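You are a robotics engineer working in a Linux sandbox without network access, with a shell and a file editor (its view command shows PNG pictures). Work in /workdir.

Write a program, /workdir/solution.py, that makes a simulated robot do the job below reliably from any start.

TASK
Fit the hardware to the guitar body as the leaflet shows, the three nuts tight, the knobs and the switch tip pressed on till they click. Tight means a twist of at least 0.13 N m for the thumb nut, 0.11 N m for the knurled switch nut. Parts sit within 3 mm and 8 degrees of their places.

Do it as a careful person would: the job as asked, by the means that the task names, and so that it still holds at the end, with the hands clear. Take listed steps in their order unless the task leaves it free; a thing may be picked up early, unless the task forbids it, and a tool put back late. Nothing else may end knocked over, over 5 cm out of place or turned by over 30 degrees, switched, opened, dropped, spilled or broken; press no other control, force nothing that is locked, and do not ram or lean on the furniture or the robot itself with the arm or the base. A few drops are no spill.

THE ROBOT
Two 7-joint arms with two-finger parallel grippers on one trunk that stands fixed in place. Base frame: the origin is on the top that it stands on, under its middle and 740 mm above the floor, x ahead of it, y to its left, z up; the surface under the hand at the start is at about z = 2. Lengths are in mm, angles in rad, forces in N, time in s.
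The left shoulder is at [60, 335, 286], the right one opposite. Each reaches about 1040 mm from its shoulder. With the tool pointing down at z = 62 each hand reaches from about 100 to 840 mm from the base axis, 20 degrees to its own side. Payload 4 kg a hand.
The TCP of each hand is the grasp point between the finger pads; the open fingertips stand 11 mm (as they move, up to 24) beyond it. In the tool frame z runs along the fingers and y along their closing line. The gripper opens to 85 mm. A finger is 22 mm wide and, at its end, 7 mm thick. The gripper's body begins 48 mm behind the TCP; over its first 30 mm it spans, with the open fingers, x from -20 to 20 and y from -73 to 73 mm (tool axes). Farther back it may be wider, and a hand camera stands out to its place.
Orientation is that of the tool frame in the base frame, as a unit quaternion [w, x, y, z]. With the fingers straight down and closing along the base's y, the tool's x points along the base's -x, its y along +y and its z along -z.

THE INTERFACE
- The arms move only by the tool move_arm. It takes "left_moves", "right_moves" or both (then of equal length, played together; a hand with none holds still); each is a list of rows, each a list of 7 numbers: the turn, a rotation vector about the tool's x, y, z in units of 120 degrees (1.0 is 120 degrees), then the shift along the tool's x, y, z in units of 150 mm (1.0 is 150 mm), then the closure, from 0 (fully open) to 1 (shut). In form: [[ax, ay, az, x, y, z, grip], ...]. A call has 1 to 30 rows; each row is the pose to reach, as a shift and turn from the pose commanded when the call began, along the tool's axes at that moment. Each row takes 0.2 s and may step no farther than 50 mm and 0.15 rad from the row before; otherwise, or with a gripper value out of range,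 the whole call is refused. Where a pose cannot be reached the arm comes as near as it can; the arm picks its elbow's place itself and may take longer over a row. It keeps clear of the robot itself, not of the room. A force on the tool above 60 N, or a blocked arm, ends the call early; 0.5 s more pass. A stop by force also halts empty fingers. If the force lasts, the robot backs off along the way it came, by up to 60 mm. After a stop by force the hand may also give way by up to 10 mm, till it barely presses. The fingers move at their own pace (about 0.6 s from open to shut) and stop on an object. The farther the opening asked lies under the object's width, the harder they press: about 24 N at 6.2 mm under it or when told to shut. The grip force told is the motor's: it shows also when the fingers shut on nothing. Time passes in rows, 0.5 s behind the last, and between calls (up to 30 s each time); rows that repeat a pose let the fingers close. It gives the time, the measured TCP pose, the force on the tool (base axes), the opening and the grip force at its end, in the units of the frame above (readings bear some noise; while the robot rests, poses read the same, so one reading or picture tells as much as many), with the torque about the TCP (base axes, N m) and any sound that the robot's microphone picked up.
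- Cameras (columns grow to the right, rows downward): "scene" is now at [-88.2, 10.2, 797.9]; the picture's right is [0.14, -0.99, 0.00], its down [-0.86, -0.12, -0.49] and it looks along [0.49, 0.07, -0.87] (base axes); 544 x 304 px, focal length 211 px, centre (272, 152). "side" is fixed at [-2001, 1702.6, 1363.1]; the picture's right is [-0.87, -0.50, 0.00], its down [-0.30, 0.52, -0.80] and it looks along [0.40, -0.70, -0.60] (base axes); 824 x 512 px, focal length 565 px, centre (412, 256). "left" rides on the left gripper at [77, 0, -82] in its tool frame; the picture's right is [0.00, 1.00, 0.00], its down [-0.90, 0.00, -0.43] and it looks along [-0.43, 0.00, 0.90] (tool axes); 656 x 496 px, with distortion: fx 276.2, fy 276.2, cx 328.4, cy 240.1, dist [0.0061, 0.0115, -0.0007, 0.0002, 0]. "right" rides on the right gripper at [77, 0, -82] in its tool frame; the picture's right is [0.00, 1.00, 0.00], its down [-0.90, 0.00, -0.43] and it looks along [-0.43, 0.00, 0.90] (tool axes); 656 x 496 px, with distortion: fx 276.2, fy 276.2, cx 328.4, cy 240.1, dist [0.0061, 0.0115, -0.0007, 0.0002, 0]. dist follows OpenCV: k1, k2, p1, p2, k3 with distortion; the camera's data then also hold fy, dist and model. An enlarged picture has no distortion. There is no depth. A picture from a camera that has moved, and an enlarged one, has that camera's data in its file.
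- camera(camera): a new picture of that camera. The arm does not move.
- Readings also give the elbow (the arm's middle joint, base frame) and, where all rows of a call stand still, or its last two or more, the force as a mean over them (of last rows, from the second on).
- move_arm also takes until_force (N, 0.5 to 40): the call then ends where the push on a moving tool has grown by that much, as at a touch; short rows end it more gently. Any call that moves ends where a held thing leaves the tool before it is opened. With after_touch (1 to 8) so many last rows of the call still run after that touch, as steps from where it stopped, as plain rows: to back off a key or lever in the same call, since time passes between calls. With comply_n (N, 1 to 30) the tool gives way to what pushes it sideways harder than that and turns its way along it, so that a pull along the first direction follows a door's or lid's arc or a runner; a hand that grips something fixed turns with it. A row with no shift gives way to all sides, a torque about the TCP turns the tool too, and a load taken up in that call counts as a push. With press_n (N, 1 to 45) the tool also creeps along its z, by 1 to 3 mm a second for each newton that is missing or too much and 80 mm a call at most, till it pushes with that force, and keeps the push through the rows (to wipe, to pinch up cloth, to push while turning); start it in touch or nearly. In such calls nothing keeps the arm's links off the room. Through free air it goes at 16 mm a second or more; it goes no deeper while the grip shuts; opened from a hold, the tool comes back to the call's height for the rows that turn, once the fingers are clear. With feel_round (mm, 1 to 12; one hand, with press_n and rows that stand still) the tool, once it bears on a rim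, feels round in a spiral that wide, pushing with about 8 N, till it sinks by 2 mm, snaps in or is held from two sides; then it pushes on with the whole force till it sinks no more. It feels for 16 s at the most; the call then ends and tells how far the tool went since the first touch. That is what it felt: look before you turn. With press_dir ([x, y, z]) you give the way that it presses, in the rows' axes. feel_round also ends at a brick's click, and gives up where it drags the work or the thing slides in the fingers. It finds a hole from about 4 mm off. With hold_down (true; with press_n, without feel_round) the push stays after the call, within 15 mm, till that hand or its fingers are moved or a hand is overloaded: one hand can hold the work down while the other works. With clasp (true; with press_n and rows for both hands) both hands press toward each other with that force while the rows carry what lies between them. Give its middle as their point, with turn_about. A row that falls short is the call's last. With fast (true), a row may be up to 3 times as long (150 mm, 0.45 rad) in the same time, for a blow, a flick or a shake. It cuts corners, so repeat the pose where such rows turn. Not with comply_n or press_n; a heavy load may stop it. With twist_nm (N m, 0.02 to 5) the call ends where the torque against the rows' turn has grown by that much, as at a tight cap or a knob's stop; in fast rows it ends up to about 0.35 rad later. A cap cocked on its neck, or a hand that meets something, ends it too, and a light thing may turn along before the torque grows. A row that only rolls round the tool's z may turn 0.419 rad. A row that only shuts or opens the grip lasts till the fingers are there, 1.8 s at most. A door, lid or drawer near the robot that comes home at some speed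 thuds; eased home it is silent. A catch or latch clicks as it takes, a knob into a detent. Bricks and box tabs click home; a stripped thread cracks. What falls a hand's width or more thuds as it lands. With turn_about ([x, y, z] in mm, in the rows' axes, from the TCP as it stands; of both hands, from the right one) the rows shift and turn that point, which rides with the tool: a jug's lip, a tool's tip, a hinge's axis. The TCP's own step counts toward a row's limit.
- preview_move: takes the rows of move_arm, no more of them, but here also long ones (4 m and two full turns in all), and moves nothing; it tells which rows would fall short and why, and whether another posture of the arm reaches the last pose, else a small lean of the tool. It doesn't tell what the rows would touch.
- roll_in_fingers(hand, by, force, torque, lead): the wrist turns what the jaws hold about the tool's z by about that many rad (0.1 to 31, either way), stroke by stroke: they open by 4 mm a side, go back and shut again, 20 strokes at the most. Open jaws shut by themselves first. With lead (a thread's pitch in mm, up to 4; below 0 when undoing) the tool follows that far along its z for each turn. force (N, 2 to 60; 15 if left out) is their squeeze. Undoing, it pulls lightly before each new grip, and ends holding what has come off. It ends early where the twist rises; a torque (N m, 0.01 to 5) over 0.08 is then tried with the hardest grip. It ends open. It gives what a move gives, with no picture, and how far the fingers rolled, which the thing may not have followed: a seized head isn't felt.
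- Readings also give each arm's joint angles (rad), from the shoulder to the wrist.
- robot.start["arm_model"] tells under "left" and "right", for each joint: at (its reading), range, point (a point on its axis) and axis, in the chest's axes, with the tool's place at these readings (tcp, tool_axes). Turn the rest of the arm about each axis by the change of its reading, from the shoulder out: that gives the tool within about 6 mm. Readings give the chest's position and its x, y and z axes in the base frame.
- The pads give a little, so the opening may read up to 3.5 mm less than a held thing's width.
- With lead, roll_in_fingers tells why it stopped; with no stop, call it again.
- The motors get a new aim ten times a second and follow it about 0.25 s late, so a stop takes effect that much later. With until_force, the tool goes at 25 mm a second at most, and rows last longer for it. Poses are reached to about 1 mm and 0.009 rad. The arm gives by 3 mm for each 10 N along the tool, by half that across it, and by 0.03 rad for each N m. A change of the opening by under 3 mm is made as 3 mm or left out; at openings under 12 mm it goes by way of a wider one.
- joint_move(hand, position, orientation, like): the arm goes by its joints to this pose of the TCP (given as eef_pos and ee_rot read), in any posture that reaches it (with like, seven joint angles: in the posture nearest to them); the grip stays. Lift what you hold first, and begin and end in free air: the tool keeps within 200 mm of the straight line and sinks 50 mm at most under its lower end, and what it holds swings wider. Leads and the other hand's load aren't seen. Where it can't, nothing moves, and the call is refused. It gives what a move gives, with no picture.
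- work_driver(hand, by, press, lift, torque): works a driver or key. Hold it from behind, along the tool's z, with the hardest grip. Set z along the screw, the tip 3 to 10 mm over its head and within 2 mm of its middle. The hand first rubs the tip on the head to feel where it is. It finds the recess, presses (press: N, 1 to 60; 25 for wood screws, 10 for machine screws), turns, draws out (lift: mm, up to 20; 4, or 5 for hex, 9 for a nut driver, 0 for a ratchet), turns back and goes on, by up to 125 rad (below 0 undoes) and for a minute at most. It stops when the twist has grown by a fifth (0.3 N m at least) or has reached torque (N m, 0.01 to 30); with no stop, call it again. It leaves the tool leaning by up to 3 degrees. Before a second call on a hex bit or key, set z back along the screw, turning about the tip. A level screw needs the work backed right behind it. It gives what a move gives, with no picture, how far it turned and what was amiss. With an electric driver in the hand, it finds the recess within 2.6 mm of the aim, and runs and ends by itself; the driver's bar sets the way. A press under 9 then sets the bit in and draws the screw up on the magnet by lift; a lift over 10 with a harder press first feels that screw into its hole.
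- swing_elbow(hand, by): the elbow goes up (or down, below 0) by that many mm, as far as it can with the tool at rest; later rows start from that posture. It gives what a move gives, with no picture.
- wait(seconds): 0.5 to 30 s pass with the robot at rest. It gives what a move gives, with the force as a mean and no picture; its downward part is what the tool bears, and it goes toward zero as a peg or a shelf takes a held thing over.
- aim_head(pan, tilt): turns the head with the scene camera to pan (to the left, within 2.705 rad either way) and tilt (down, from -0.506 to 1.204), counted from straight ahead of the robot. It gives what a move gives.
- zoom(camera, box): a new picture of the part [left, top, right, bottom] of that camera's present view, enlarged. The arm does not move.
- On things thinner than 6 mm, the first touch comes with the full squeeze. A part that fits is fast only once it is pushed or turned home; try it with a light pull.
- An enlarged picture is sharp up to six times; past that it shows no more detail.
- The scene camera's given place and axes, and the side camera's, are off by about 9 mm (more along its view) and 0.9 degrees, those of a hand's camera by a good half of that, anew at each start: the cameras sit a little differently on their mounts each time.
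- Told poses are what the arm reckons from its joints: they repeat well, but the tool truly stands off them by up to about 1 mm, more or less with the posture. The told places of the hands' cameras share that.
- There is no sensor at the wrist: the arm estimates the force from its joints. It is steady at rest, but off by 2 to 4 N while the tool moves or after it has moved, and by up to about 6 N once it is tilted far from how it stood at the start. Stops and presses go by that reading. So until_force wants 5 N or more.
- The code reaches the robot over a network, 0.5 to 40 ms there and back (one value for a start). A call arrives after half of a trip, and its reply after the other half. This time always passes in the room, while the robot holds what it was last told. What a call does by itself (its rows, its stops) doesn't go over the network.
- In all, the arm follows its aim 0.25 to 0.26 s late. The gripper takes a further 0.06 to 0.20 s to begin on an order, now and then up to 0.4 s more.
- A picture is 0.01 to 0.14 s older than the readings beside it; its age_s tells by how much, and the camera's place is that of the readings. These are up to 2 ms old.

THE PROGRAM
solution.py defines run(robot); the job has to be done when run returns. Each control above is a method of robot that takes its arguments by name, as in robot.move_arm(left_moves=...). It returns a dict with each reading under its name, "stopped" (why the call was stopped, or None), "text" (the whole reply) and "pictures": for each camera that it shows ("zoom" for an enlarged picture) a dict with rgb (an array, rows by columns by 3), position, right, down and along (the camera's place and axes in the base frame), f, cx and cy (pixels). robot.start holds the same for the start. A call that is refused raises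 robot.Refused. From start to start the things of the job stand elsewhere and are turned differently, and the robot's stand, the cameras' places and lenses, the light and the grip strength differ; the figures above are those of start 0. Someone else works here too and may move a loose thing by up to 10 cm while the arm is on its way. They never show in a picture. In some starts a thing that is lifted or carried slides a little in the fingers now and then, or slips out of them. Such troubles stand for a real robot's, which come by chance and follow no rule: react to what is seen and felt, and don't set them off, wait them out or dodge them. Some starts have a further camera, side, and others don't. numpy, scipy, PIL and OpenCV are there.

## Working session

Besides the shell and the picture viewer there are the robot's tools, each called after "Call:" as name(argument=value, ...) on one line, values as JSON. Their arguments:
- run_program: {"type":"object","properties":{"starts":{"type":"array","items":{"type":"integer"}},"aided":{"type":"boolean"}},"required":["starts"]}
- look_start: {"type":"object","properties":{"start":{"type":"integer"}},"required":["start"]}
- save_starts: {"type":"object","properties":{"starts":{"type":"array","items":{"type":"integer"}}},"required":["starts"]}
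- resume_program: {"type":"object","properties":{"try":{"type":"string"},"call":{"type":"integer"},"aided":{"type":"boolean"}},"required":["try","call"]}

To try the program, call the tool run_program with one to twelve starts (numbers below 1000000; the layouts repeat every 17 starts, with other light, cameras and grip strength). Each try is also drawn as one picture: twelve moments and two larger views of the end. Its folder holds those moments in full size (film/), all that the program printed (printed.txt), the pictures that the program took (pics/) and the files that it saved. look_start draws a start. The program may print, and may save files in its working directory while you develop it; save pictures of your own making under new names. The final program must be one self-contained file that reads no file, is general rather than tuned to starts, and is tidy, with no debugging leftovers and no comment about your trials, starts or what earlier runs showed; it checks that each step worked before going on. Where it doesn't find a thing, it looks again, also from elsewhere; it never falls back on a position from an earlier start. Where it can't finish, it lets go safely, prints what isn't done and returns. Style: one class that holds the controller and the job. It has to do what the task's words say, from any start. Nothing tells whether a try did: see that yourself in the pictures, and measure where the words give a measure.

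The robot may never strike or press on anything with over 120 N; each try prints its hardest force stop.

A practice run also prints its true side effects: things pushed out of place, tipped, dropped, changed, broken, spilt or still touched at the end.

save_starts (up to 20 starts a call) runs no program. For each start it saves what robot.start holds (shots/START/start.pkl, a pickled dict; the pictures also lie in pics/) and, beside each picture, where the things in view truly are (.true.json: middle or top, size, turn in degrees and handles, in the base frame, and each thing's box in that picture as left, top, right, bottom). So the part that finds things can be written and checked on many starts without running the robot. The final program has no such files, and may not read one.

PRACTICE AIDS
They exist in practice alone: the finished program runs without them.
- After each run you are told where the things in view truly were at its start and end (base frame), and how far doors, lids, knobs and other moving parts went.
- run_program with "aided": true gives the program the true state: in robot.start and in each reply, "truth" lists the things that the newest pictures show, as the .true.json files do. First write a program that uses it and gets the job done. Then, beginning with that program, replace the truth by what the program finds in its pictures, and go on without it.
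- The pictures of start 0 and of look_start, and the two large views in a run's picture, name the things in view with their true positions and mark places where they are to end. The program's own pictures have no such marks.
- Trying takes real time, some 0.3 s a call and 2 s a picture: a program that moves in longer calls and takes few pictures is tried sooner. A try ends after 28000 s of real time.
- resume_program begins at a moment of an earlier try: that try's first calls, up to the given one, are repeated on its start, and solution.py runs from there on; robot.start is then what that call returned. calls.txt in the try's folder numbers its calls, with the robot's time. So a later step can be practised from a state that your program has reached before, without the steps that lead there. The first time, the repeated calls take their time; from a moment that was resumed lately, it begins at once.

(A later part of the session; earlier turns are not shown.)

```bash
cd /workdir/dev; cat src/24_shapes.py src/26_parts.py
```

```text
def lathe(profile, core=(0.0, 0.0), at=(0.0, 0.0)):
    """A profile of (radius, height) corners, swept round a rectangle with these half sides.

    A profile that runs upward bounds material, one that runs downward bounds a hole.
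    """
    return np.array(profile, float).reshape(-1, 2), np.array(core, float), np.array(at, float)


def rim(radius, height, core, at, spacing):
    """Points and steps along a rectangle that is grown by a radius."""
    count = max(1, int(np.ceil(radius * np.pi / 2 / min(spacing, 0.5 * radius + 1e-9))))
    angles = np.r_[np.arange(4)[:, None] + np.linspace(0, 1, count + 1)] * np.pi / 2
    centres = at + core * np.array([[1, 1], [-1, 1], [-1, -1], [1, -1]])
    corners = (centres[:, None] + radius * np.stack([np.cos(angles), np.sin(angles)], -1)).reshape(-1, 2)
    corners = np.c_[corners, np.full(len(corners), height)]
    return dashes(corners, np.roll(corners, -1, 0), spacing)


def dashes(starts, ends, spacing):
    """The middles and the steps of short pieces of straight lines."""
    starts, ends = np.asarray(starts, float), np.asarray(ends, float)
    counts = np.ceil(np.linalg.norm(ends - starts, axis=1) / spacing - 0.05).astype(int)
    line = np.repeat(np.arange(len(starts)), counts)
    piece = np.arange(len(line)) - np.repeat(np.cumsum(counts) - counts, counts) + 0.5
    steps = (ends - starts)[line] / counts[line, None]
    return starts[line] + piece[:, None] * steps, steps


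def joined(pieces):
    return tuple(np.concatenate(column) for column in zip(*pieces))


def shape(lathes, marks=(), spacing=1.2):
    """A solid with its sharp rims; marks are flat details that hide nothing."""
    rims, walls = [], []
    for profile, core, at in [*lathes, *marks]:
        heading = np.arctan2(*np.diff(profile, axis=0).T)
        sharp = np.r_[True, np.abs(wrap(np.diff(heading))) > 0.17, True][:len(profile)]
        corners = np.unique(profile[sharp & (profile[:, 0] > 0)], axis=0)
        rims += [rim(radius, height, core, at, spacing) for radius, height in corners]
    for profile, core, at in lathes:
        walls += [[*at, *core, *low, *high] for low, high in zip(profile, profile[1:]) if low[1] != high[1]]
    return SimpleNamespace(rims=joined(rims), walls=np.array(walls).reshape(-1, 8), spacing=spacing)


def inside(solid, points, depth=0.1):
    """Which of the points lie in the material of a solid."""
    x, y, z = np.moveaxis(np.asarray(points, np.float32), -1, 0)
    winding, radii = np.zeros(x.shape, np.int8), {}
    for *base, r0, z0, r1, z1 in solid.walls.tolist():
        at_x, at_y, half_x, half_y = key = tuple(base)
        if key not in radii:
            radii[key] = np.hypot(np.maximum(np.abs(x - at_x) - half_x, 0), np.maximum(np.abs(y - at_y) - half_y, 0))
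        sign = 1 if z1 > z0 else -1
        bound = r0 - sign * depth + (r1 - r0) / (z1 - z0) * (z - z0)
        winding += np.int8(sign) * ((z >= min(z0, z1)) & (z < max(z0, z1)) & (radii[key] < bound))
    return winding > 0


def edges_seen(solid, eye, tolerance=0.3):
    """Points and steps along the rims and the contours of a solid that an eye in its frame sees.

    Edges that the eye sees within the tolerance of one another share their length.
    """
    walls = solid.walls[(solid.walls[:, 7] > solid.walls[:, 5]) & (solid.walls[:, 4] > 0)]
    at, core, (r0, z0, r1, z1) = walls[:, :2], walls[:, 2:4], walls[:, 4:].T
    offset = eye[:2] - at
    sides = []
    for side in (-1, 1):
        corner = np.zeros_like(at)
        for _ in range(2):
            away = offset - corner
            cosine = (r0 + (r1 - r0) / (z1 - z0) * (eye[2] - z0)) / (np.hypot(*away.T) + 1e-9)
            angle = np.arctan2(away[:, 1], away[:, 0]) + side * np.arccos(np.clip(cosine, -1, 1))
            normal = np.c_[np.cos(angle), np.sin(angle)]
            corner = core * np.sign(normal)
        ends = [np.c_[at + corner + radius[:, None] * normal, height][np.abs(cosine) < 1]
                for radius, height in ((r0, z0), (r1, z1))]
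        sides.append(dashes(*ends, solid.spacing))
    points, steps = joined([solid.rims, *sides])
    seen = ~hidden(solid, points, eye)
    points, steps = points[seen], steps[seen]
    across = np.linalg.svd(eye[None])[2][1:].T
    scale = (eye @ eye / ((eye - points) @ eye))[:, None]
    along = (steps + points * (steps @ eye / (eye @ eye))[:, None]) @ across
    return points, steps / crowding(scale * points @ across, along, 1.5 * solid.spacing, tolerance)[:, None]


def crowding(places, steps, reach, tolerance):
    """How many plane edges run together at each of their points."""
    length, along = np.linalg.norm(steps, axis=1), unit(steps)
    one, other = cKDTree(places).query_pairs(np.hypot(reach, 2 * tolerance), output_type="ndarray").T
    gap = places[one] - places[other]
    lengthwise = np.abs((gap * along[one]).sum(1))
    across = np.abs(gap[:, 0] * along[one, 1] - gap[:, 1] * along[one, 0])
    share = np.maximum(0, 1 - lengthwise / reach) * np.maximum(0, 1 - across / (2 * tolerance))
    share *= (along[one] * along[other]).sum(1) ** 4
    total = length + np.bincount(one, share * length[other], len(places))
    return np.maximum(1, (total + np.bincount(other, share * length[one], len(places))) / reach)


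def hidden(solid, points, eye):
    return inside(solid, points + SIGHT_STEPS[:, None, None] * unit(eye - points)).any(0)


def faces(axis, width, low, high):
    """Every way to grip a pair of faces that lie a width apart along an axis.

    Low and high are the corners of the patch midway between the faces that the pads should cover.
    The grips are poses of the tool in the part's frame, each with a cost for how poorly it holds.
    """
    closing, low, high = np.eye(3)[axis], np.array(low, float), np.array(high, float)
    patch = grid(*(np.linspace(start, end, 9 if end > start else 1) for start, end in zip(low, high)))
    span, tip = np.min((high - low)[high > low]), fingertip(width)
    along = -UP if axis < 2 else np.eye(3)[0]
    sign, angle, aside, depth = grid([1] if axis < 2 else [1, -1], np.radians(np.arange(-180, 180, 10)),
                                     [0, -4, 4, -7.5, 7.5], np.arange(-7, 14.1, 1.0 if span < 10 else 1.5)).T
    axes = turn(angle[:, None] * closing) @ np.stack(
        np.broadcast_arrays(sign[:, None] * np.cross(closing, along), sign[:, None] * closing, along), -1)
    origins = (low + high) / 2 - aside[:, None] * axes[:, :, 0] - (tip - depth)[:, None] * axes[:, :, 2]
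    x, _, z = np.moveaxis((patch - origins[:, None]) @ axes, -1, 0)
    share = ramp(np.minimum(PAD_HALF_WIDTH - np.abs(x), tip - z), -0.5, 1.5).mean(1)
    cost = 2 * (1 - share) + 0.7 * np.maximum(0, min(6, span) - share * span) + 0.06 * np.abs(aside)
    cost += 0.04 * np.abs(depth - span / 2 - 1.5)
    keep = share * span >= min(2.8, 0.8 * span)
    return SimpleNamespace(axis=axis, width=width, grips=frame(axes, origins)[keep], cost=cost[keep])


def kind(name, colour, count, size, lathes, marks=(), *, holds, lean):
    """A kind of part. Its frame lies in the middle of its underside, with y along its long side.

    Holds are the faces by which it is gripped; lean is the angle from which it still settles upright.
    """
    solid = shape(lathes, marks, spacing=0.9 + max(size) / 80)
    cell = 1.0 if max(size) < 40 else 2.0
    axes = [np.linspace(low + 0.15, low + side - 0.15, int(side / cell) + 1)
            for low, side in zip((-size[0] / 2, -size[1] / 2, 0), size)]
    cloud = grid(*axes)
    filled = inside(solid, cloud, 0).reshape([len(axis) for axis in axes])
    skin = cloud[(filled & ~ndimage.binary_erosion(filled)).ravel()]
    is_round = size[0] == size[1]
    spins = frame(headings(24 if is_round else 2))
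    return SimpleNamespace(name=name, colour=colour, count=count, size=np.array(size, float), solid=solid, skin=skin,
                           hull=skin[ConvexHull(skin).vertices], cell=cell, round=is_round, spins=spins,
                           middle=size[2] / 2 * UP, radius=max(size) / 2, holds=holds, lean=lean, sketches={})


def girth(width, low, high):
    return faces(1, width, (0, 0, low), (0, 0, high))


def ends(height, radius):
    return faces(2, height, (-radius, -radius, height / 2), (radius, radius, height / 2))


def flanks(width, height):
    return faces(0, width, (0, -8, 0), (0, 8, height))


STRINGS = np.arange(6) - 2.5
KNOB = [lathe([(3.2, 12), (3.2, 1), (4.2, 0), (10.9, 0), (10.9, 12.5), (10.5, 15.7), (7.2, 18)])]
KNOB_HOLDS = [girth(21.8, 0, 13), ends(18, 6)]
HUMBUCKER = kind("humbucker", "dark", 2, (38, 70, 26), [lathe([(1, 0), (1, 23.6)], (17.9, 33.9))],
                 [lathe([(2.5, 26)], at=at) for at in grid([-9.4, 9.4], 10 * STRINGS)],
                 holds=[flanks(38, 23.6), faces(1, 70, (-8, 0, 0), (8, 0, 23.6)), ends(26, 9)], lean=0.5)
PICKUP_RING = kind("pickup ring", "pale", 2, (47, 90, 8),
                   [lathe([(3.1, 0), (3.1, 8)], (20.4, 41.9)), lathe([(0.2, 8), (0.2, 0)], (19.35, 35.35))],
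                   holds=[flanks(47, 8)], lean=0.5)
SWITCH_RING = kind("switch ring", "pale", 1, (34, 34, 2), [lathe([(6.7, 2), (6.7, 0), (17, 0), (17, 2)])],
                   holds=[girth(34, 0, 2)], lean=0.5)
POST = kind("bridge post", "pale", 2, (18, 18, 32),
            [lathe([(4, 0), (4, 16), (8.9, 16), (8.5, 21.6), (2, 21.6), (2, 31)])],
            holds=[girth(17.6, 16, 21.6), ends(32, 2)], lean=0.02)
TAILPIECE = kind("tailpiece", "pale", 1, (20, 102, 14),
                 [lathe([(7, 0), (7, 14)], (3, 44)), *(lathe([(3.4, 14), (3.4, 0)], at=(0, y)) for y in (-41, 41))],
                 [lathe([(0.1, 14.1)], (8, 0.65), (0, y)) for y in 10.4 * STRINGS],
                 holds=[flanks(20, 14), ends(14, 9)], lean=0.75)
BRIDGE = kind("bridge", "pale", 1, (14, 88, 15),
              [lathe([(5, 0), (5, 11)], (2, 39)), *(lathe([(2.4, 11), (2.4, 0)], at=(0, y)) for y in (-37, 37)),
               *(lathe([(0.4, 11), (0.4, 15)], (1.6, 3.6), (0, y)) for y in 10.4 * STRINGS)],
              holds=[flanks(14, 11), faces(2, 15, (-2, -8, 7.5), (2, 8, 7.5))], lean=0.7)
SWITCH_NUT = kind("knurled switch nut", "pale", 1, (19, 19, 8),
                  [lathe([(6.1, 7.8), (6.1, 0.8), (6.9, 0), (9.4, 0.3), (9.2, 7.5)])],
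                  holds=[girth(18.6, 0, 7.8), ends(8, 8)], lean=0.65)
THUMB_NUT = kind("thumb nut", "gold", 2, (18, 18, 12),
                 [lathe([(3.2, 9), (3.2, 0.7), (3.9, 0), (8.9, 0), (8.9, 9), (8.1, 10.6), (5.6, 12)])],
                 holds=[girth(17.8, 0, 9), ends(12, 5)], lean=0.55)
SWITCH_TIP = kind("switch tip", "gold", 1, (12, 12, 17),
                  [lathe([(2.3, 10), (2.3, 0.8), (3.1, 0), (5.7, 0), (5.7, 11.9), (5.1, 15), (2.3, 17)])],
                  holds=[girth(11.4, 0, 12), ends(17, 2)], lean=0.15)
CREAM_KNOB = kind("cream tone knob", "pale", 2, (22, 22, 18), KNOB, holds=KNOB_HOLDS, lean=0.35)
BLACK_KNOB = kind("black volume knob", "dark", 2, (22, 22, 18), KNOB, holds=KNOB_HOLDS, lean=0.35)
KINDS = (HUMBUCKER, PICKUP_RING, TAILPIECE, BRIDGE, SWITCH_RING, CREAM_KNOB, BLACK_KNOB, POST, SWITCH_NUT,
         THUMB_NUT, SWITCH_TIP)

# The body. Its frame lies on its top, in the middle of the rear cavity, with x toward the neck.
BODY_HEIGHT = 45.0
BODY_OUTLINE = np.array([
    (-190, 0), (-188, -42), (-179, -84), (-165, -117), (-140, -137), (-107, -149), (-80, -151), (-44, -144),
    (7, -120), (49, -109), (85, -115), (118, -122), (160, -119), (185, -105), (191, -90), (184, -75), (160, -65),
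    (159, -47), (173, -31), (173, 31), (169, 45), (179, 67), (214, 79), (224, 97), (213, 117), (172, 127),
    (127, 126), (76, 115), (34, 122), (-11, 144), (-74, 154), (-110, 149), (-146, 127), (-171, 96), (-187, 54)])
BODY_OUTLINE = np.c_[BODY_OUTLINE, np.zeros(len(BODY_OUTLINE))]
CAVITIES, BUSHINGS, STUDS, SWITCH = [(0, 0), (98, 0)], [(-44, -37), (-44, 37)], [(-90, -41), (-90, 41)], [(136, 92)]
OUTER_POTS, INNER_POTS = [(-74, -130), (-140, -108)], [(-42, -92), (-102, -86)]
SOCKETS = [(solid, frame(origin=[x, y, 0])) for solid, spots in (
    (shape([], [lathe([(0.2, 0)], (19.4, 35.4))], 2.0), CAVITIES),
    (shape([], [lathe([(4.1, 0)]), lathe([(6.5, 0)])]), BUSHINGS),
    (shape([lathe([(2.95, 1), (2.95, 21)])]), STUDS),
    (shape([lathe([(6, 0), (6, 8.4), (2, 8.4), (2, 25.5)])]), SWITCH),
    (shape([lathe([(3, 2), (3, 13.5)])]), OUTER_POTS + INNER_POTS)) for x, y in spots]


def places(kind, spots, seat, entry, drop=0.0, twist=0.0, clicks=False):
    """Places on the body, with the heights of a part's underside when it is home and when it first meets the place.

    Drop is how far above home it may be let go; twist is the torque that a nut is tightened with.
    """
    return [SimpleNamespace(kind=kind, home=frame(origin=[x, y, seat]), depth=entry - seat, drop=drop, twist=twist,
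                            clicks=clicks) for x, y in spots]


STEPS = [*places(HUMBUCKER, CAVITIES, -14, 0, drop=6),
         *places(PICKUP_RING, CAVITIES, 0, 8, drop=2.5),
         *places(SWITCH_RING, SWITCH, 0, 9, drop=5),
         *places(POST, BUSHINGS, -16, 0, drop=9),
         *places(TAILPIECE, [(-90, 0)], 0, 22, drop=5),
         *places(BRIDGE, [(-44, 0)], 6, 16, drop=4),
         *places(SWITCH_NUT, SWITCH, 2, 9, twist=0.17),
         *places(THUMB_NUT, STUDS, 14, 22, twist=0.19),
         *places(SWITCH_TIP, SWITCH, 16, 26, drop=3, clicks=True),
         *places(CREAM_KNOB, OUTER_POTS, 3, 14.5, drop=4, clicks=True),
         *places(BLACK_KNOB, INNER_POTS, 3, 14.5, drop=4, clicks=True)]

# The boards, and the leaflet with its frame in the middle of its front foot and x toward the wall.
BOARD_SIZE = np.array([300, 144, 18])
BOARD = shape([lathe([(1, 0), (1, BOARD_SIZE[2])], BOARD_SIZE[:2] / 2 - 1)], spacing=5)
BOARD_CORNERS = np.array([(1, 1, 0), (-1, 1, 0), (-1, -1, 0), (1, -1, 0)]) * (BOARD_SIZE / 2 + 0.5)
PEG_SHOULDER, PEG_HEIGHT = 25.5, 36.0
LEAFLET_HALF_WIDTH, LEAFLET_HALF_DEPTH, LEAFLET_HEIGHT = 210, 95, 265
WALL_DISTANCE, WORK_HALF_WIDTH, CLUTTER_HEIGHT = 190, 505, 115


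def pad_edges(opening):
    """The edges of the finger pads that a hand's camera sees, in the tool frame."""
    half, tip = opening / 2 + 0.1, fingertip(opening)
    near, far, rear = PAD_HALF_WIDTH - 0.3, -PAD_HALF_WIDTH - 0.3, tip - PAD_LENGTH
    lines = np.array([[(near, half + PAD_THICKNESS, rear + 1), (near, half + PAD_THICKNESS, tip - 4)],
                      [(near, half + RUBBER, rear), (near, half + RUBBER, tip - 4)],
                      [(near, half + RUBBER, rear), (near, half + PAD_THICKNESS - 0.5, rear)],
                      [(far, half, rear), (far, half, tip - 5)],
                      [(far + 5, half, tip), (near - 5, half, tip)]])
    lines = np.vstack([lines, lines * [1, -1, 1]])
    return dashes(lines[:, 0], lines[:, 1], 1.0)
```

```bash
cd /workdir/dev; cat src/40_arm.py src/50_views.py
```

```text
    # ------------------------------------------------------------------ arms

    def reading(self, hand):
        """The pose of the tool, as last read."""
        w, x, y, z = self.state[hand + "_ee_rot"]
        rotation = Rotation.from_quat([x, y, z, w]).as_matrix()
        return frame(rotation, np.array(self.state[hand + "_eef_pos"]) + self.bias[hand])

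    def opening(self, hand):
        return self.state[hand + "_grip_width"]

    def play(self, hand, poses, opening=None, **options):
        """Runs the tool through the poses; tells whether nothing stopped it."""
        if opening is not None:
            self.closure[hand] = float(np.clip(1 - opening / FULL_OPENING, 0, 1))
        for first in range(0, len(poses), 30):
            chunk = np.array(poses[first:first + 30])
            steps = np.linalg.inv(self.aim[hand]) @ chunk
            rows = np.c_[rotvec(steps) / np.radians(120), steps[:, :3, 3] / 150,
                         np.full(len(steps), self.closure[hand])]
            self.state = self.robot.move_arm(**{hand + "_moves": rows.tolist()}, **options)
            self.aim[hand] = self.reading(hand) if self.state["stopped"] else chunk[-1]
            self.check_hold(hand)
            if self.state["stopped"]:
                return False
        return True

    def check_hold(self, hand):
        part = self.held[hand]
        if part and self.opening(hand) < part.width - 5:
            self.held[hand], self.last_seen = None, self.reading(hand)[:3, 3]
            raise RuntimeError("it slipped out of the fingers")

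    def line(self, hand, goal, opening=None, step=20.0, rest=0, **options):
        """Moves the tool straight to a pose and lets it rest there for some rows."""
        poses = self.steps([self.aim[hand], goal], step) + [goal] * rest
        return self.play(hand, poses, opening, **options)

    def set_fingers(self, hand, opening):
        self.play(hand, [self.aim[hand]] * 2, opening)

    def settle(self, hand):
        """Lets the arm come to rest in free air, where its pose equals its aim."""
        self.state = self.robot.wait(seconds=1.2)
        self.aim[hand] = self.reading(hand)

    @staticmethod
    def steps(corners, step, angle=0.13):
        """Poses along straight lines through the corners, short enough for rows."""
        poses = []
        for start, goal in zip(corners, corners[1:]):
            shift = goal[:3, 3] - start[:3, 3]
            spin = rotvec(goal[:3, :3] @ start[:3, :3].T)
            count = int(np.ceil(max(np.linalg.norm(shift) / step, np.linalg.norm(spin) / angle, 1e-3)))
            share = np.arange(1, count + 1)[:, None] / count
            poses += list(frame(turn(share * spin) @ start[:3, :3], start[:3, 3] + share * shift))
        return poses

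    def wrist(self, hand, poses):
        """The wrist's place, counted from the shoulder."""
        return poses[..., :3, 3] - WRIST_TO_TCP * poses[..., :3, 2] - self.shoulder[hand]

    def strain(self, hand, poses):
        """How awkward tool poses are for an arm with its elbow up; inf if out of reach."""
        wrist = self.wrist(hand, poses)
        span, radius = np.linalg.norm(wrist, axis=-1), np.hypot(wrist[..., 0], wrist[..., 1])
        outward = unit(wrist * [1, 1, 0])
        cosine = (UPPER_ARM ** 2 + span ** 2 - FOREARM ** 2) / (2 * UPPER_ARM * span)
        rise = np.arctan2(wrist[..., 2], radius) + np.arccos(np.clip(cosine, -1, 1))
        forearm = unit(wrist - UPPER_ARM * (np.cos(rise)[..., None] * outward + np.sin(rise)[..., None] * UP))
        side = np.cross(UP, outward)
        along, aside, under = (np.sum(poses[..., :3, 2] * axis, -1)
                               for axis in (forearm, side, np.cross(side, forearm)))
        bend = np.arccos(np.clip(along, -1, 1))
        twist = np.arctan(aside / np.where(np.abs(under) < 1e-6, 1e-6, under))
        hinge = np.cos(twist)[..., None] * side - np.sin(twist)[..., None] * np.cross(side, forearm)
        roll = np.abs(np.arctan2(np.sum(poses[..., :3, 0] * hinge, -1), -np.sum(poses[..., :3, 1] * hinge, -1)))
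        bearing = np.abs(np.arctan2(wrist[..., 1], wrist[..., 0]))
        cost = (np.maximum(0, 330 - span) / 50) ** 2 + (np.maximum(0, span - 640) / 50) ** 2
        cost += 0.1 * roll + (np.maximum(0, roll - 2.2) / 0.5) ** 2 + (np.maximum(0, bend - 1.6) / 0.3) ** 2
        cost += twist ** 2 + (np.maximum(0, 0.4 - bend) / 0.25) ** 2 + (np.maximum(0, bearing - 1.5) / 0.4) ** 2
        feasible = (span > REACH[0]) & (span < REACH[1]) & (radius > 170) & (bend < 1.95) & (roll < 3.0)
        return np.where(feasible & (bearing < 2.2), cost, np.inf)

    def polar(self, hand, pose):
        """A pose as bearing and radius of the wrist, height of the TCP, lean and roll."""
        wrist = self.wrist(hand, pose)
        bearing = np.arctan2(wrist[1], wrist[0])
        axes = turn(-bearing * UP) @ pose[:3, :3]
        lean = swing(-UP, axes[:, 2])
        across = turn(-lean) @ axes[:, 0]
        return np.array([bearing, np.hypot(*wrist[:2]), pose[2, 3], *lean[:2], np.arctan2(across[1], across[0])])

    def from_polar(self, hand, polar):
        """The reverse of polar; the tool leans about its TCP where the wrist would be out of reach."""
        bearing, radius, height, *lean, roll = polar
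        axes = turn(bearing * UP) @ turn([*lean, 0]) @ turn(roll * UP) @ TOOL_DOWN
        outward = np.array([np.cos(bearing), np.sin(bearing), 0])
        place = self.shoulder[hand] + radius * outward + WRIST_TO_TCP * axes[:, 2]
        extra = np.array(sorted(np.arange(-0.6, 0.61, 0.02), key=abs))
        poses = frame(turn(extra[:, None] * np.cross(UP, outward)) @ axes, [*place[:2], height])
        span = np.linalg.norm(self.wrist(hand, poses), axis=1)
        return poses[np.argmin(np.abs(span - np.clip(span, REACH[0] - 4, REACH[1] + 4)))]

    def route(self, hand, goal):
        """Rows that take the tool up, round the shoulder above all things, and down to the goal."""
        start, end = self.polar(hand, self.aim[hand]), self.polar(hand, goal)
        wound = self.state[hand + "_joint angles"][6] * (-1 if hand == "left" else 1)
        start[5] = wound + wrap(start[5] - wound)
        legs = [[self.aim[hand], goal]] if np.abs((end - start) / [0.3, 120, 150, 0.3, 0.3, 1]).max() < 1 else []
        for level in (0, 130, 170, 220, 280, 350):
            corners = [start, start.copy(), end.copy(), end]
            for corner in corners[1:3]:
                corner[2] = max(corner[2], level)
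            legs.append([self.aim[hand]] + [
                self.from_polar(hand, a + (b - a) * share) for a, b in zip(corners, corners[1:])
                for share in np.linspace(0, 1, 1 + int(np.ceil(np.abs((b - a) / ROUTE_STEP).max())))[1:]] + [goal])
        routes, shortfalls = [self.steps(leg, 40.0) for leg in legs], []
        for poses in routes:
            path = np.array([self.aim[hand], *self.steps([self.aim[hand]] + poses, 10.0)])
            room = self.headroom(hand, path)
            needed = np.minimum(*(room[tip] - 1 + 0.3 * np.linalg.norm(path[:, :3, 3] - path[tip, :3, 3], axis=1)
                                  for tip in (0, -1)))
            shortfalls.append((np.minimum(needed, 20) - room).max())
            if shortfalls[-1] <= 0:
                break
        return routes[int(np.argmin(shortfalls))]

    def travel(self, hand, goal, opening=None):
        """Takes the tool through free air to a pose, with the other hand out of the way."""
        other = HANDS[1 - HANDS.index(hand)]
        if not self.parked[other]:
            self.park(other)
        self.parked[hand] = False
        self.fly(hand, goal, opening)

    def fly(self, hand, goal, opening=None):
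        self.play(hand, self.route(hand, goal) + [goal] * 4, opening)
        if not self.arrived(hand, goal):
            self.settle(hand)
            if not self.arrived(hand, goal):
                self.unwind(hand)
                raise RuntimeError("the arm fell short of its goal")

    def arrived(self, hand, goal):
        miss = np.linalg.inv(goal) @ self.reading(hand)
        return np.linalg.norm(miss[:3, 3]) < 3 and np.linalg.norm(rotvec(miss)) < 0.025

    def unwind(self, hand):
        """Lifts the hand and brings the arm back into its plain posture, elbow up."""
        polar = self.polar(hand, self.aim[hand])
        self.line(hand, self.from_polar(hand, [*polar[:2], max(polar[2], 300), *polar[3:]]))
        bearing = float(np.clip(polar[0], -1.0, 1.0))
        pose = self.from_polar(hand, [bearing, 360, 360, 0, 0, 0])
        x, y, z, w = Rotation.from_matrix(pose[:3, :3]).as_quat()
        try:
            self.robot.joint_move(hand=hand, position=pose[:3, 3].tolist(), orientation=[w, x, y, z],
                                  like=[-bearing, 0.15, 0, 1.5, 0, 1.5, 0])
        except self.robot.Refused:
            pass
        self.settle(hand)

    def park(self, hand):
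        """Takes a hand out to its own side, clear of the other one."""
        side = 1 if hand == "left" else -1
        self.fly(hand, self.from_polar(hand, [side * 1.15, 360, 330, 0, 0, 0]))
        self.parked[hand] = True

    # ------------------------------------------------------------- obstacles

    def draw_heights(self, without=None):
        """Draws the height maps of all things but one: a tight one for the fingers, a wide one for the rest."""
        heights = np.kron(self.clutter.astype(np.float32), np.ones((MAP_CELL, MAP_CELL), np.float32))
        for centre, radius in [*((self.shoulder[hand], 52) for hand in HANDS), (HEAD_POLE, 62)]:
            cv2.circle(heights, tuple(int(index) for index in cells(centre)[::-1]), radius, 330, -1)
        for board in self.boards:
            top = area(carry(board, BOARD_CORNERS))
            heights[top] = np.maximum(heights[top], BOARD_SIZE[2])
        things = [carry(part.pose, part.kind.skin) for part in self.loose if part is not without] + self.bumps
        if self.body is not None:
            heights[area(carry(self.body, BODY_OUTLINE * 1.01))] = self.body[2, 3]
            things += [carry(self.body @ step.home, step.kind.skin) for step in self.done]
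            things += [carry(self.body @ place, solid.rims[0]) for solid, place in SOCKETS]
        for points in things:
            np.maximum.at(heights, cells(points), points[:, 2].astype(np.float32))
        self.tight, self.wide = (cv2.dilate(heights, np.ones((side, side), np.uint8)) for side in (3, 17))

    @staticmethod
    def height_over(heights, poses, points):
        """The least height of some points of the tool over a height map, for each of its poses."""
        room = np.empty(len(poses))
        for first in range(0, len(poses), 500):
            chunk = poses[first:first + 500].astype(np.float32)
            placed = np.swapaxes(chunk[:, :3, :3] @ points.T.astype(np.float32) + chunk[:, :3, 3:], 1, 2)
            room[first:first + 500] = (placed[..., 2] - heights[cells(placed)]).min(1)
        return room

    def clearance(self, poses, width, gap):
        """By how much the hand could sink from these poses, its fingers a gap from a part of that width."""
        return np.minimum(self.height_over(self.tight, poses, finger_points(width, gap)) - FINGER_ROOM,
                          self.height_over(self.wide, poses, hand_points(width + 2 * gap)) - HAND_ROOM)

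    def headroom(self, hand, poses):
        """The height by which the hand and what it holds clear all things, with room to the sides."""
        part = self.held[hand]
        points = [finger_points(self.opening(hand), 0), hand_points(self.opening(hand))]
        points += [within(part.grip, part.kind.skin[::12])] if part else [finger_points(20, 0)]
        return self.height_over(self.wide, poses, np.vstack(points))

    # --------------------------------------------------------------- cameras

    def picture(self, hand, box):
        """An enlarged picture of a box in a hand camera's view; the arm is at rest in free air."""
        view = view_of(self.robot.zoom(camera=hand, box=[float(edge) for edge in box])["pictures"]["zoom"])
        self.aim[hand] = view.tool = view.eye @ np.linalg.inv(CAMERA_MOUNT)
        self.bias[hand] = view.tool[:3, 3] - self.state[hand + "_eef_pos"]
        view.eye, view.hand, view.opening = view.tool @ self.mount[hand], hand, self.opening(hand)
        return view

    def look(self, hand, point, radius):
        """A picture from where the hand stands, just wide enough for a ball round the point."""
        lens = self.robot.start["pictures"][hand]
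        height, width = lens["rgb"].shape[:2]
        x, y, depth = within(self.reading(hand) @ self.mount[hand], point)
        half = np.clip(lens["f"] * radius * np.sqrt(x * x + y * y + depth * depth) / depth ** 2,
                       height / 12, height / 2.1) * np.array([width / height, 1])
        middle = np.clip(lens["f"] * np.array([x, y]) / depth + [lens["cx"], lens["cy"]], half, [width, height] - half)
        return self.picture(hand, [*(middle - half), *(middle + half)])

    def calibrate(self, hand):
        """Finds how a camera sits on its hand, from its pictures of the finger pads."""
        def edges(view, _):
            return pad_edges(view.opening)

        side, fits = 1 if hand == "left" else -1, []
        for bearing, lean in ((0.2, -0.5), (0.7, -0.3), (-0.5, -0.1)):
            self.travel(hand, self.from_polar(hand, [side * bearing, 340, 330, 0, lean, 0]), FULL_OPENING)
            views = [self.picture(hand, box) for box in PAD_BOXES[:-1]]
            self.play(hand, [self.aim[hand]] * 8, 30)
            views.append(self.picture(hand, PAD_BOXES[-1]))
            for view in views:
                view.eye = CAMERA_MOUNT
            across = np.arange(-13, 13.1, 0.7)
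            poses = search(views, frame(origin=np.arange(-15, 15.1, 1.5)[:, None] * CAMERA_MOUNT[:3, 2]),
                           grid(across, across, [0]) @ CAMERA_MOUNT[:3, :3].T, edges, np.zeros(3), 1.0)
            for pose in poses[:2]:
                pose = fit(views, pose, edges, np.zeros(3), [9, 9, 9, 0.012, 0.012, 0.012],
                           [1.5, 1, 0.7, 0.5, 0.35, 0.25, 0.2, 0.15])
                fits.append((np.divide(*edge_support(views, pose, edges, 0.15)), pose))
            share, pose = max(fits, key=lambda pair: pair[0])
            if share > 0.62:
                break
        self.mount[hand] = np.linalg.inv(pose) @ CAMERA_MOUNT
        self.set_fingers(hand, FULL_OPENING)

    def viewpoint(self, hand, point, distance, wish, taken):
        """The cost and the pose of the tool for seeing a point from near a direction, and from none taken before."""
        outward = unit((point - self.shoulder[hand]) * [1, 1, 0])
        roll, lean, sway = grid(np.arange(18) * np.pi / 9, np.arange(-0.6, 0.91, 0.15), [-0.3, 0, 0.3]).T
        tilt = -lean[:, None] * np.cross(UP, outward) + sway[:, None] * outward
        axes = np.array([self.aim[hand][:3, :3], *(turn(tilt) @ turn(roll[:, None] * UP) @ TOOL_DOWN)])
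        lines = unit(SIGHT_LINES[:3] if self.held[hand] else SIGHT_LINES)
        attitude, line, spare = grid(range(len(axes)), range(len(lines)), [0, 50, 120]).astype(int).T
        effort = np.linalg.norm(rotvec(axes @ axes[0].T), axis=1)[attitude]
        directions = -(axes[attitude] @ lines[line, :, None])[..., 0]
        eyes = point + (distance + spare)[:, None] * directions
        poses = frame(axes[attitude], eyes - axes[attitude] @ CAMERA_MOUNT[:3, 3])
        cost = self.strain(hand, poses) + 8 * angle_between(directions, unit(wish)) ** 2 + spare / 50
        cost += tilt_of(poses) ** 2 + (1.5 if self.held[hand] else 0.5) * effort
        cost += 0.3 * self.setbacks * self.random.random(len(axes))[attitude]
        for direction in taken:
            cost += 40 * np.maximum(0, 0.55 - angle_between(directions, direction)) ** 2
        order = np.argsort(cost)[:np.isfinite(cost).sum()]
        for first in range(0, len(order), 300):
            some = order[first:first + 300]
            sight = point + 12 * UP + np.arange(30, distance, 10)[:, None, None] * directions[some]
            some = some[(sight[..., 2] > self.wide[cells(sight)]).all(0) | (first > 2000)]
            some = some[self.headroom(hand, poses[some]) > 18]
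            if len(some):
                return cost[some[0]], poses[some[0]]
        return np.inf, None

    def views_of(self, point, radius, distance, wishes, hands=HANDS):
        """Pictures of a ball round the point, one from near each direction, by the hand that is better placed."""
        hand = min(hands, key=lambda hand: self.viewpoint(hand, point, distance, np.mean(wishes, 0), [])[0]
                   + 0.7 * self.parked[hand]) if len(hands) > 1 else hands[0]
        views = []
        for wish in wishes:
            pose = self.viewpoint(hand, point, distance, wish, [unit(view.eye[:3, 3] - point) for view in views])[1]
            if pose is not None:
                self.travel(hand, pose, None if self.held[hand] else FULL_OPENING)
                views.append(self.look(hand, point, radius))
        return views

    def stereo(self, point, radius, hands=HANDS):
        """Two close-ups of a ball round the point."""
        aside = self.aim[hands[0]][:3, 1] if self.held[hands[0]] else np.array([0.0, 1.0, 0.0])
        views = self.views_of(point, radius, 185, [UP + 0.3 * aside, UP - 0.3 * aside], hands)
        if len(views) < 2:
            raise RuntimeError("no hand can look at the place")
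        return views
```

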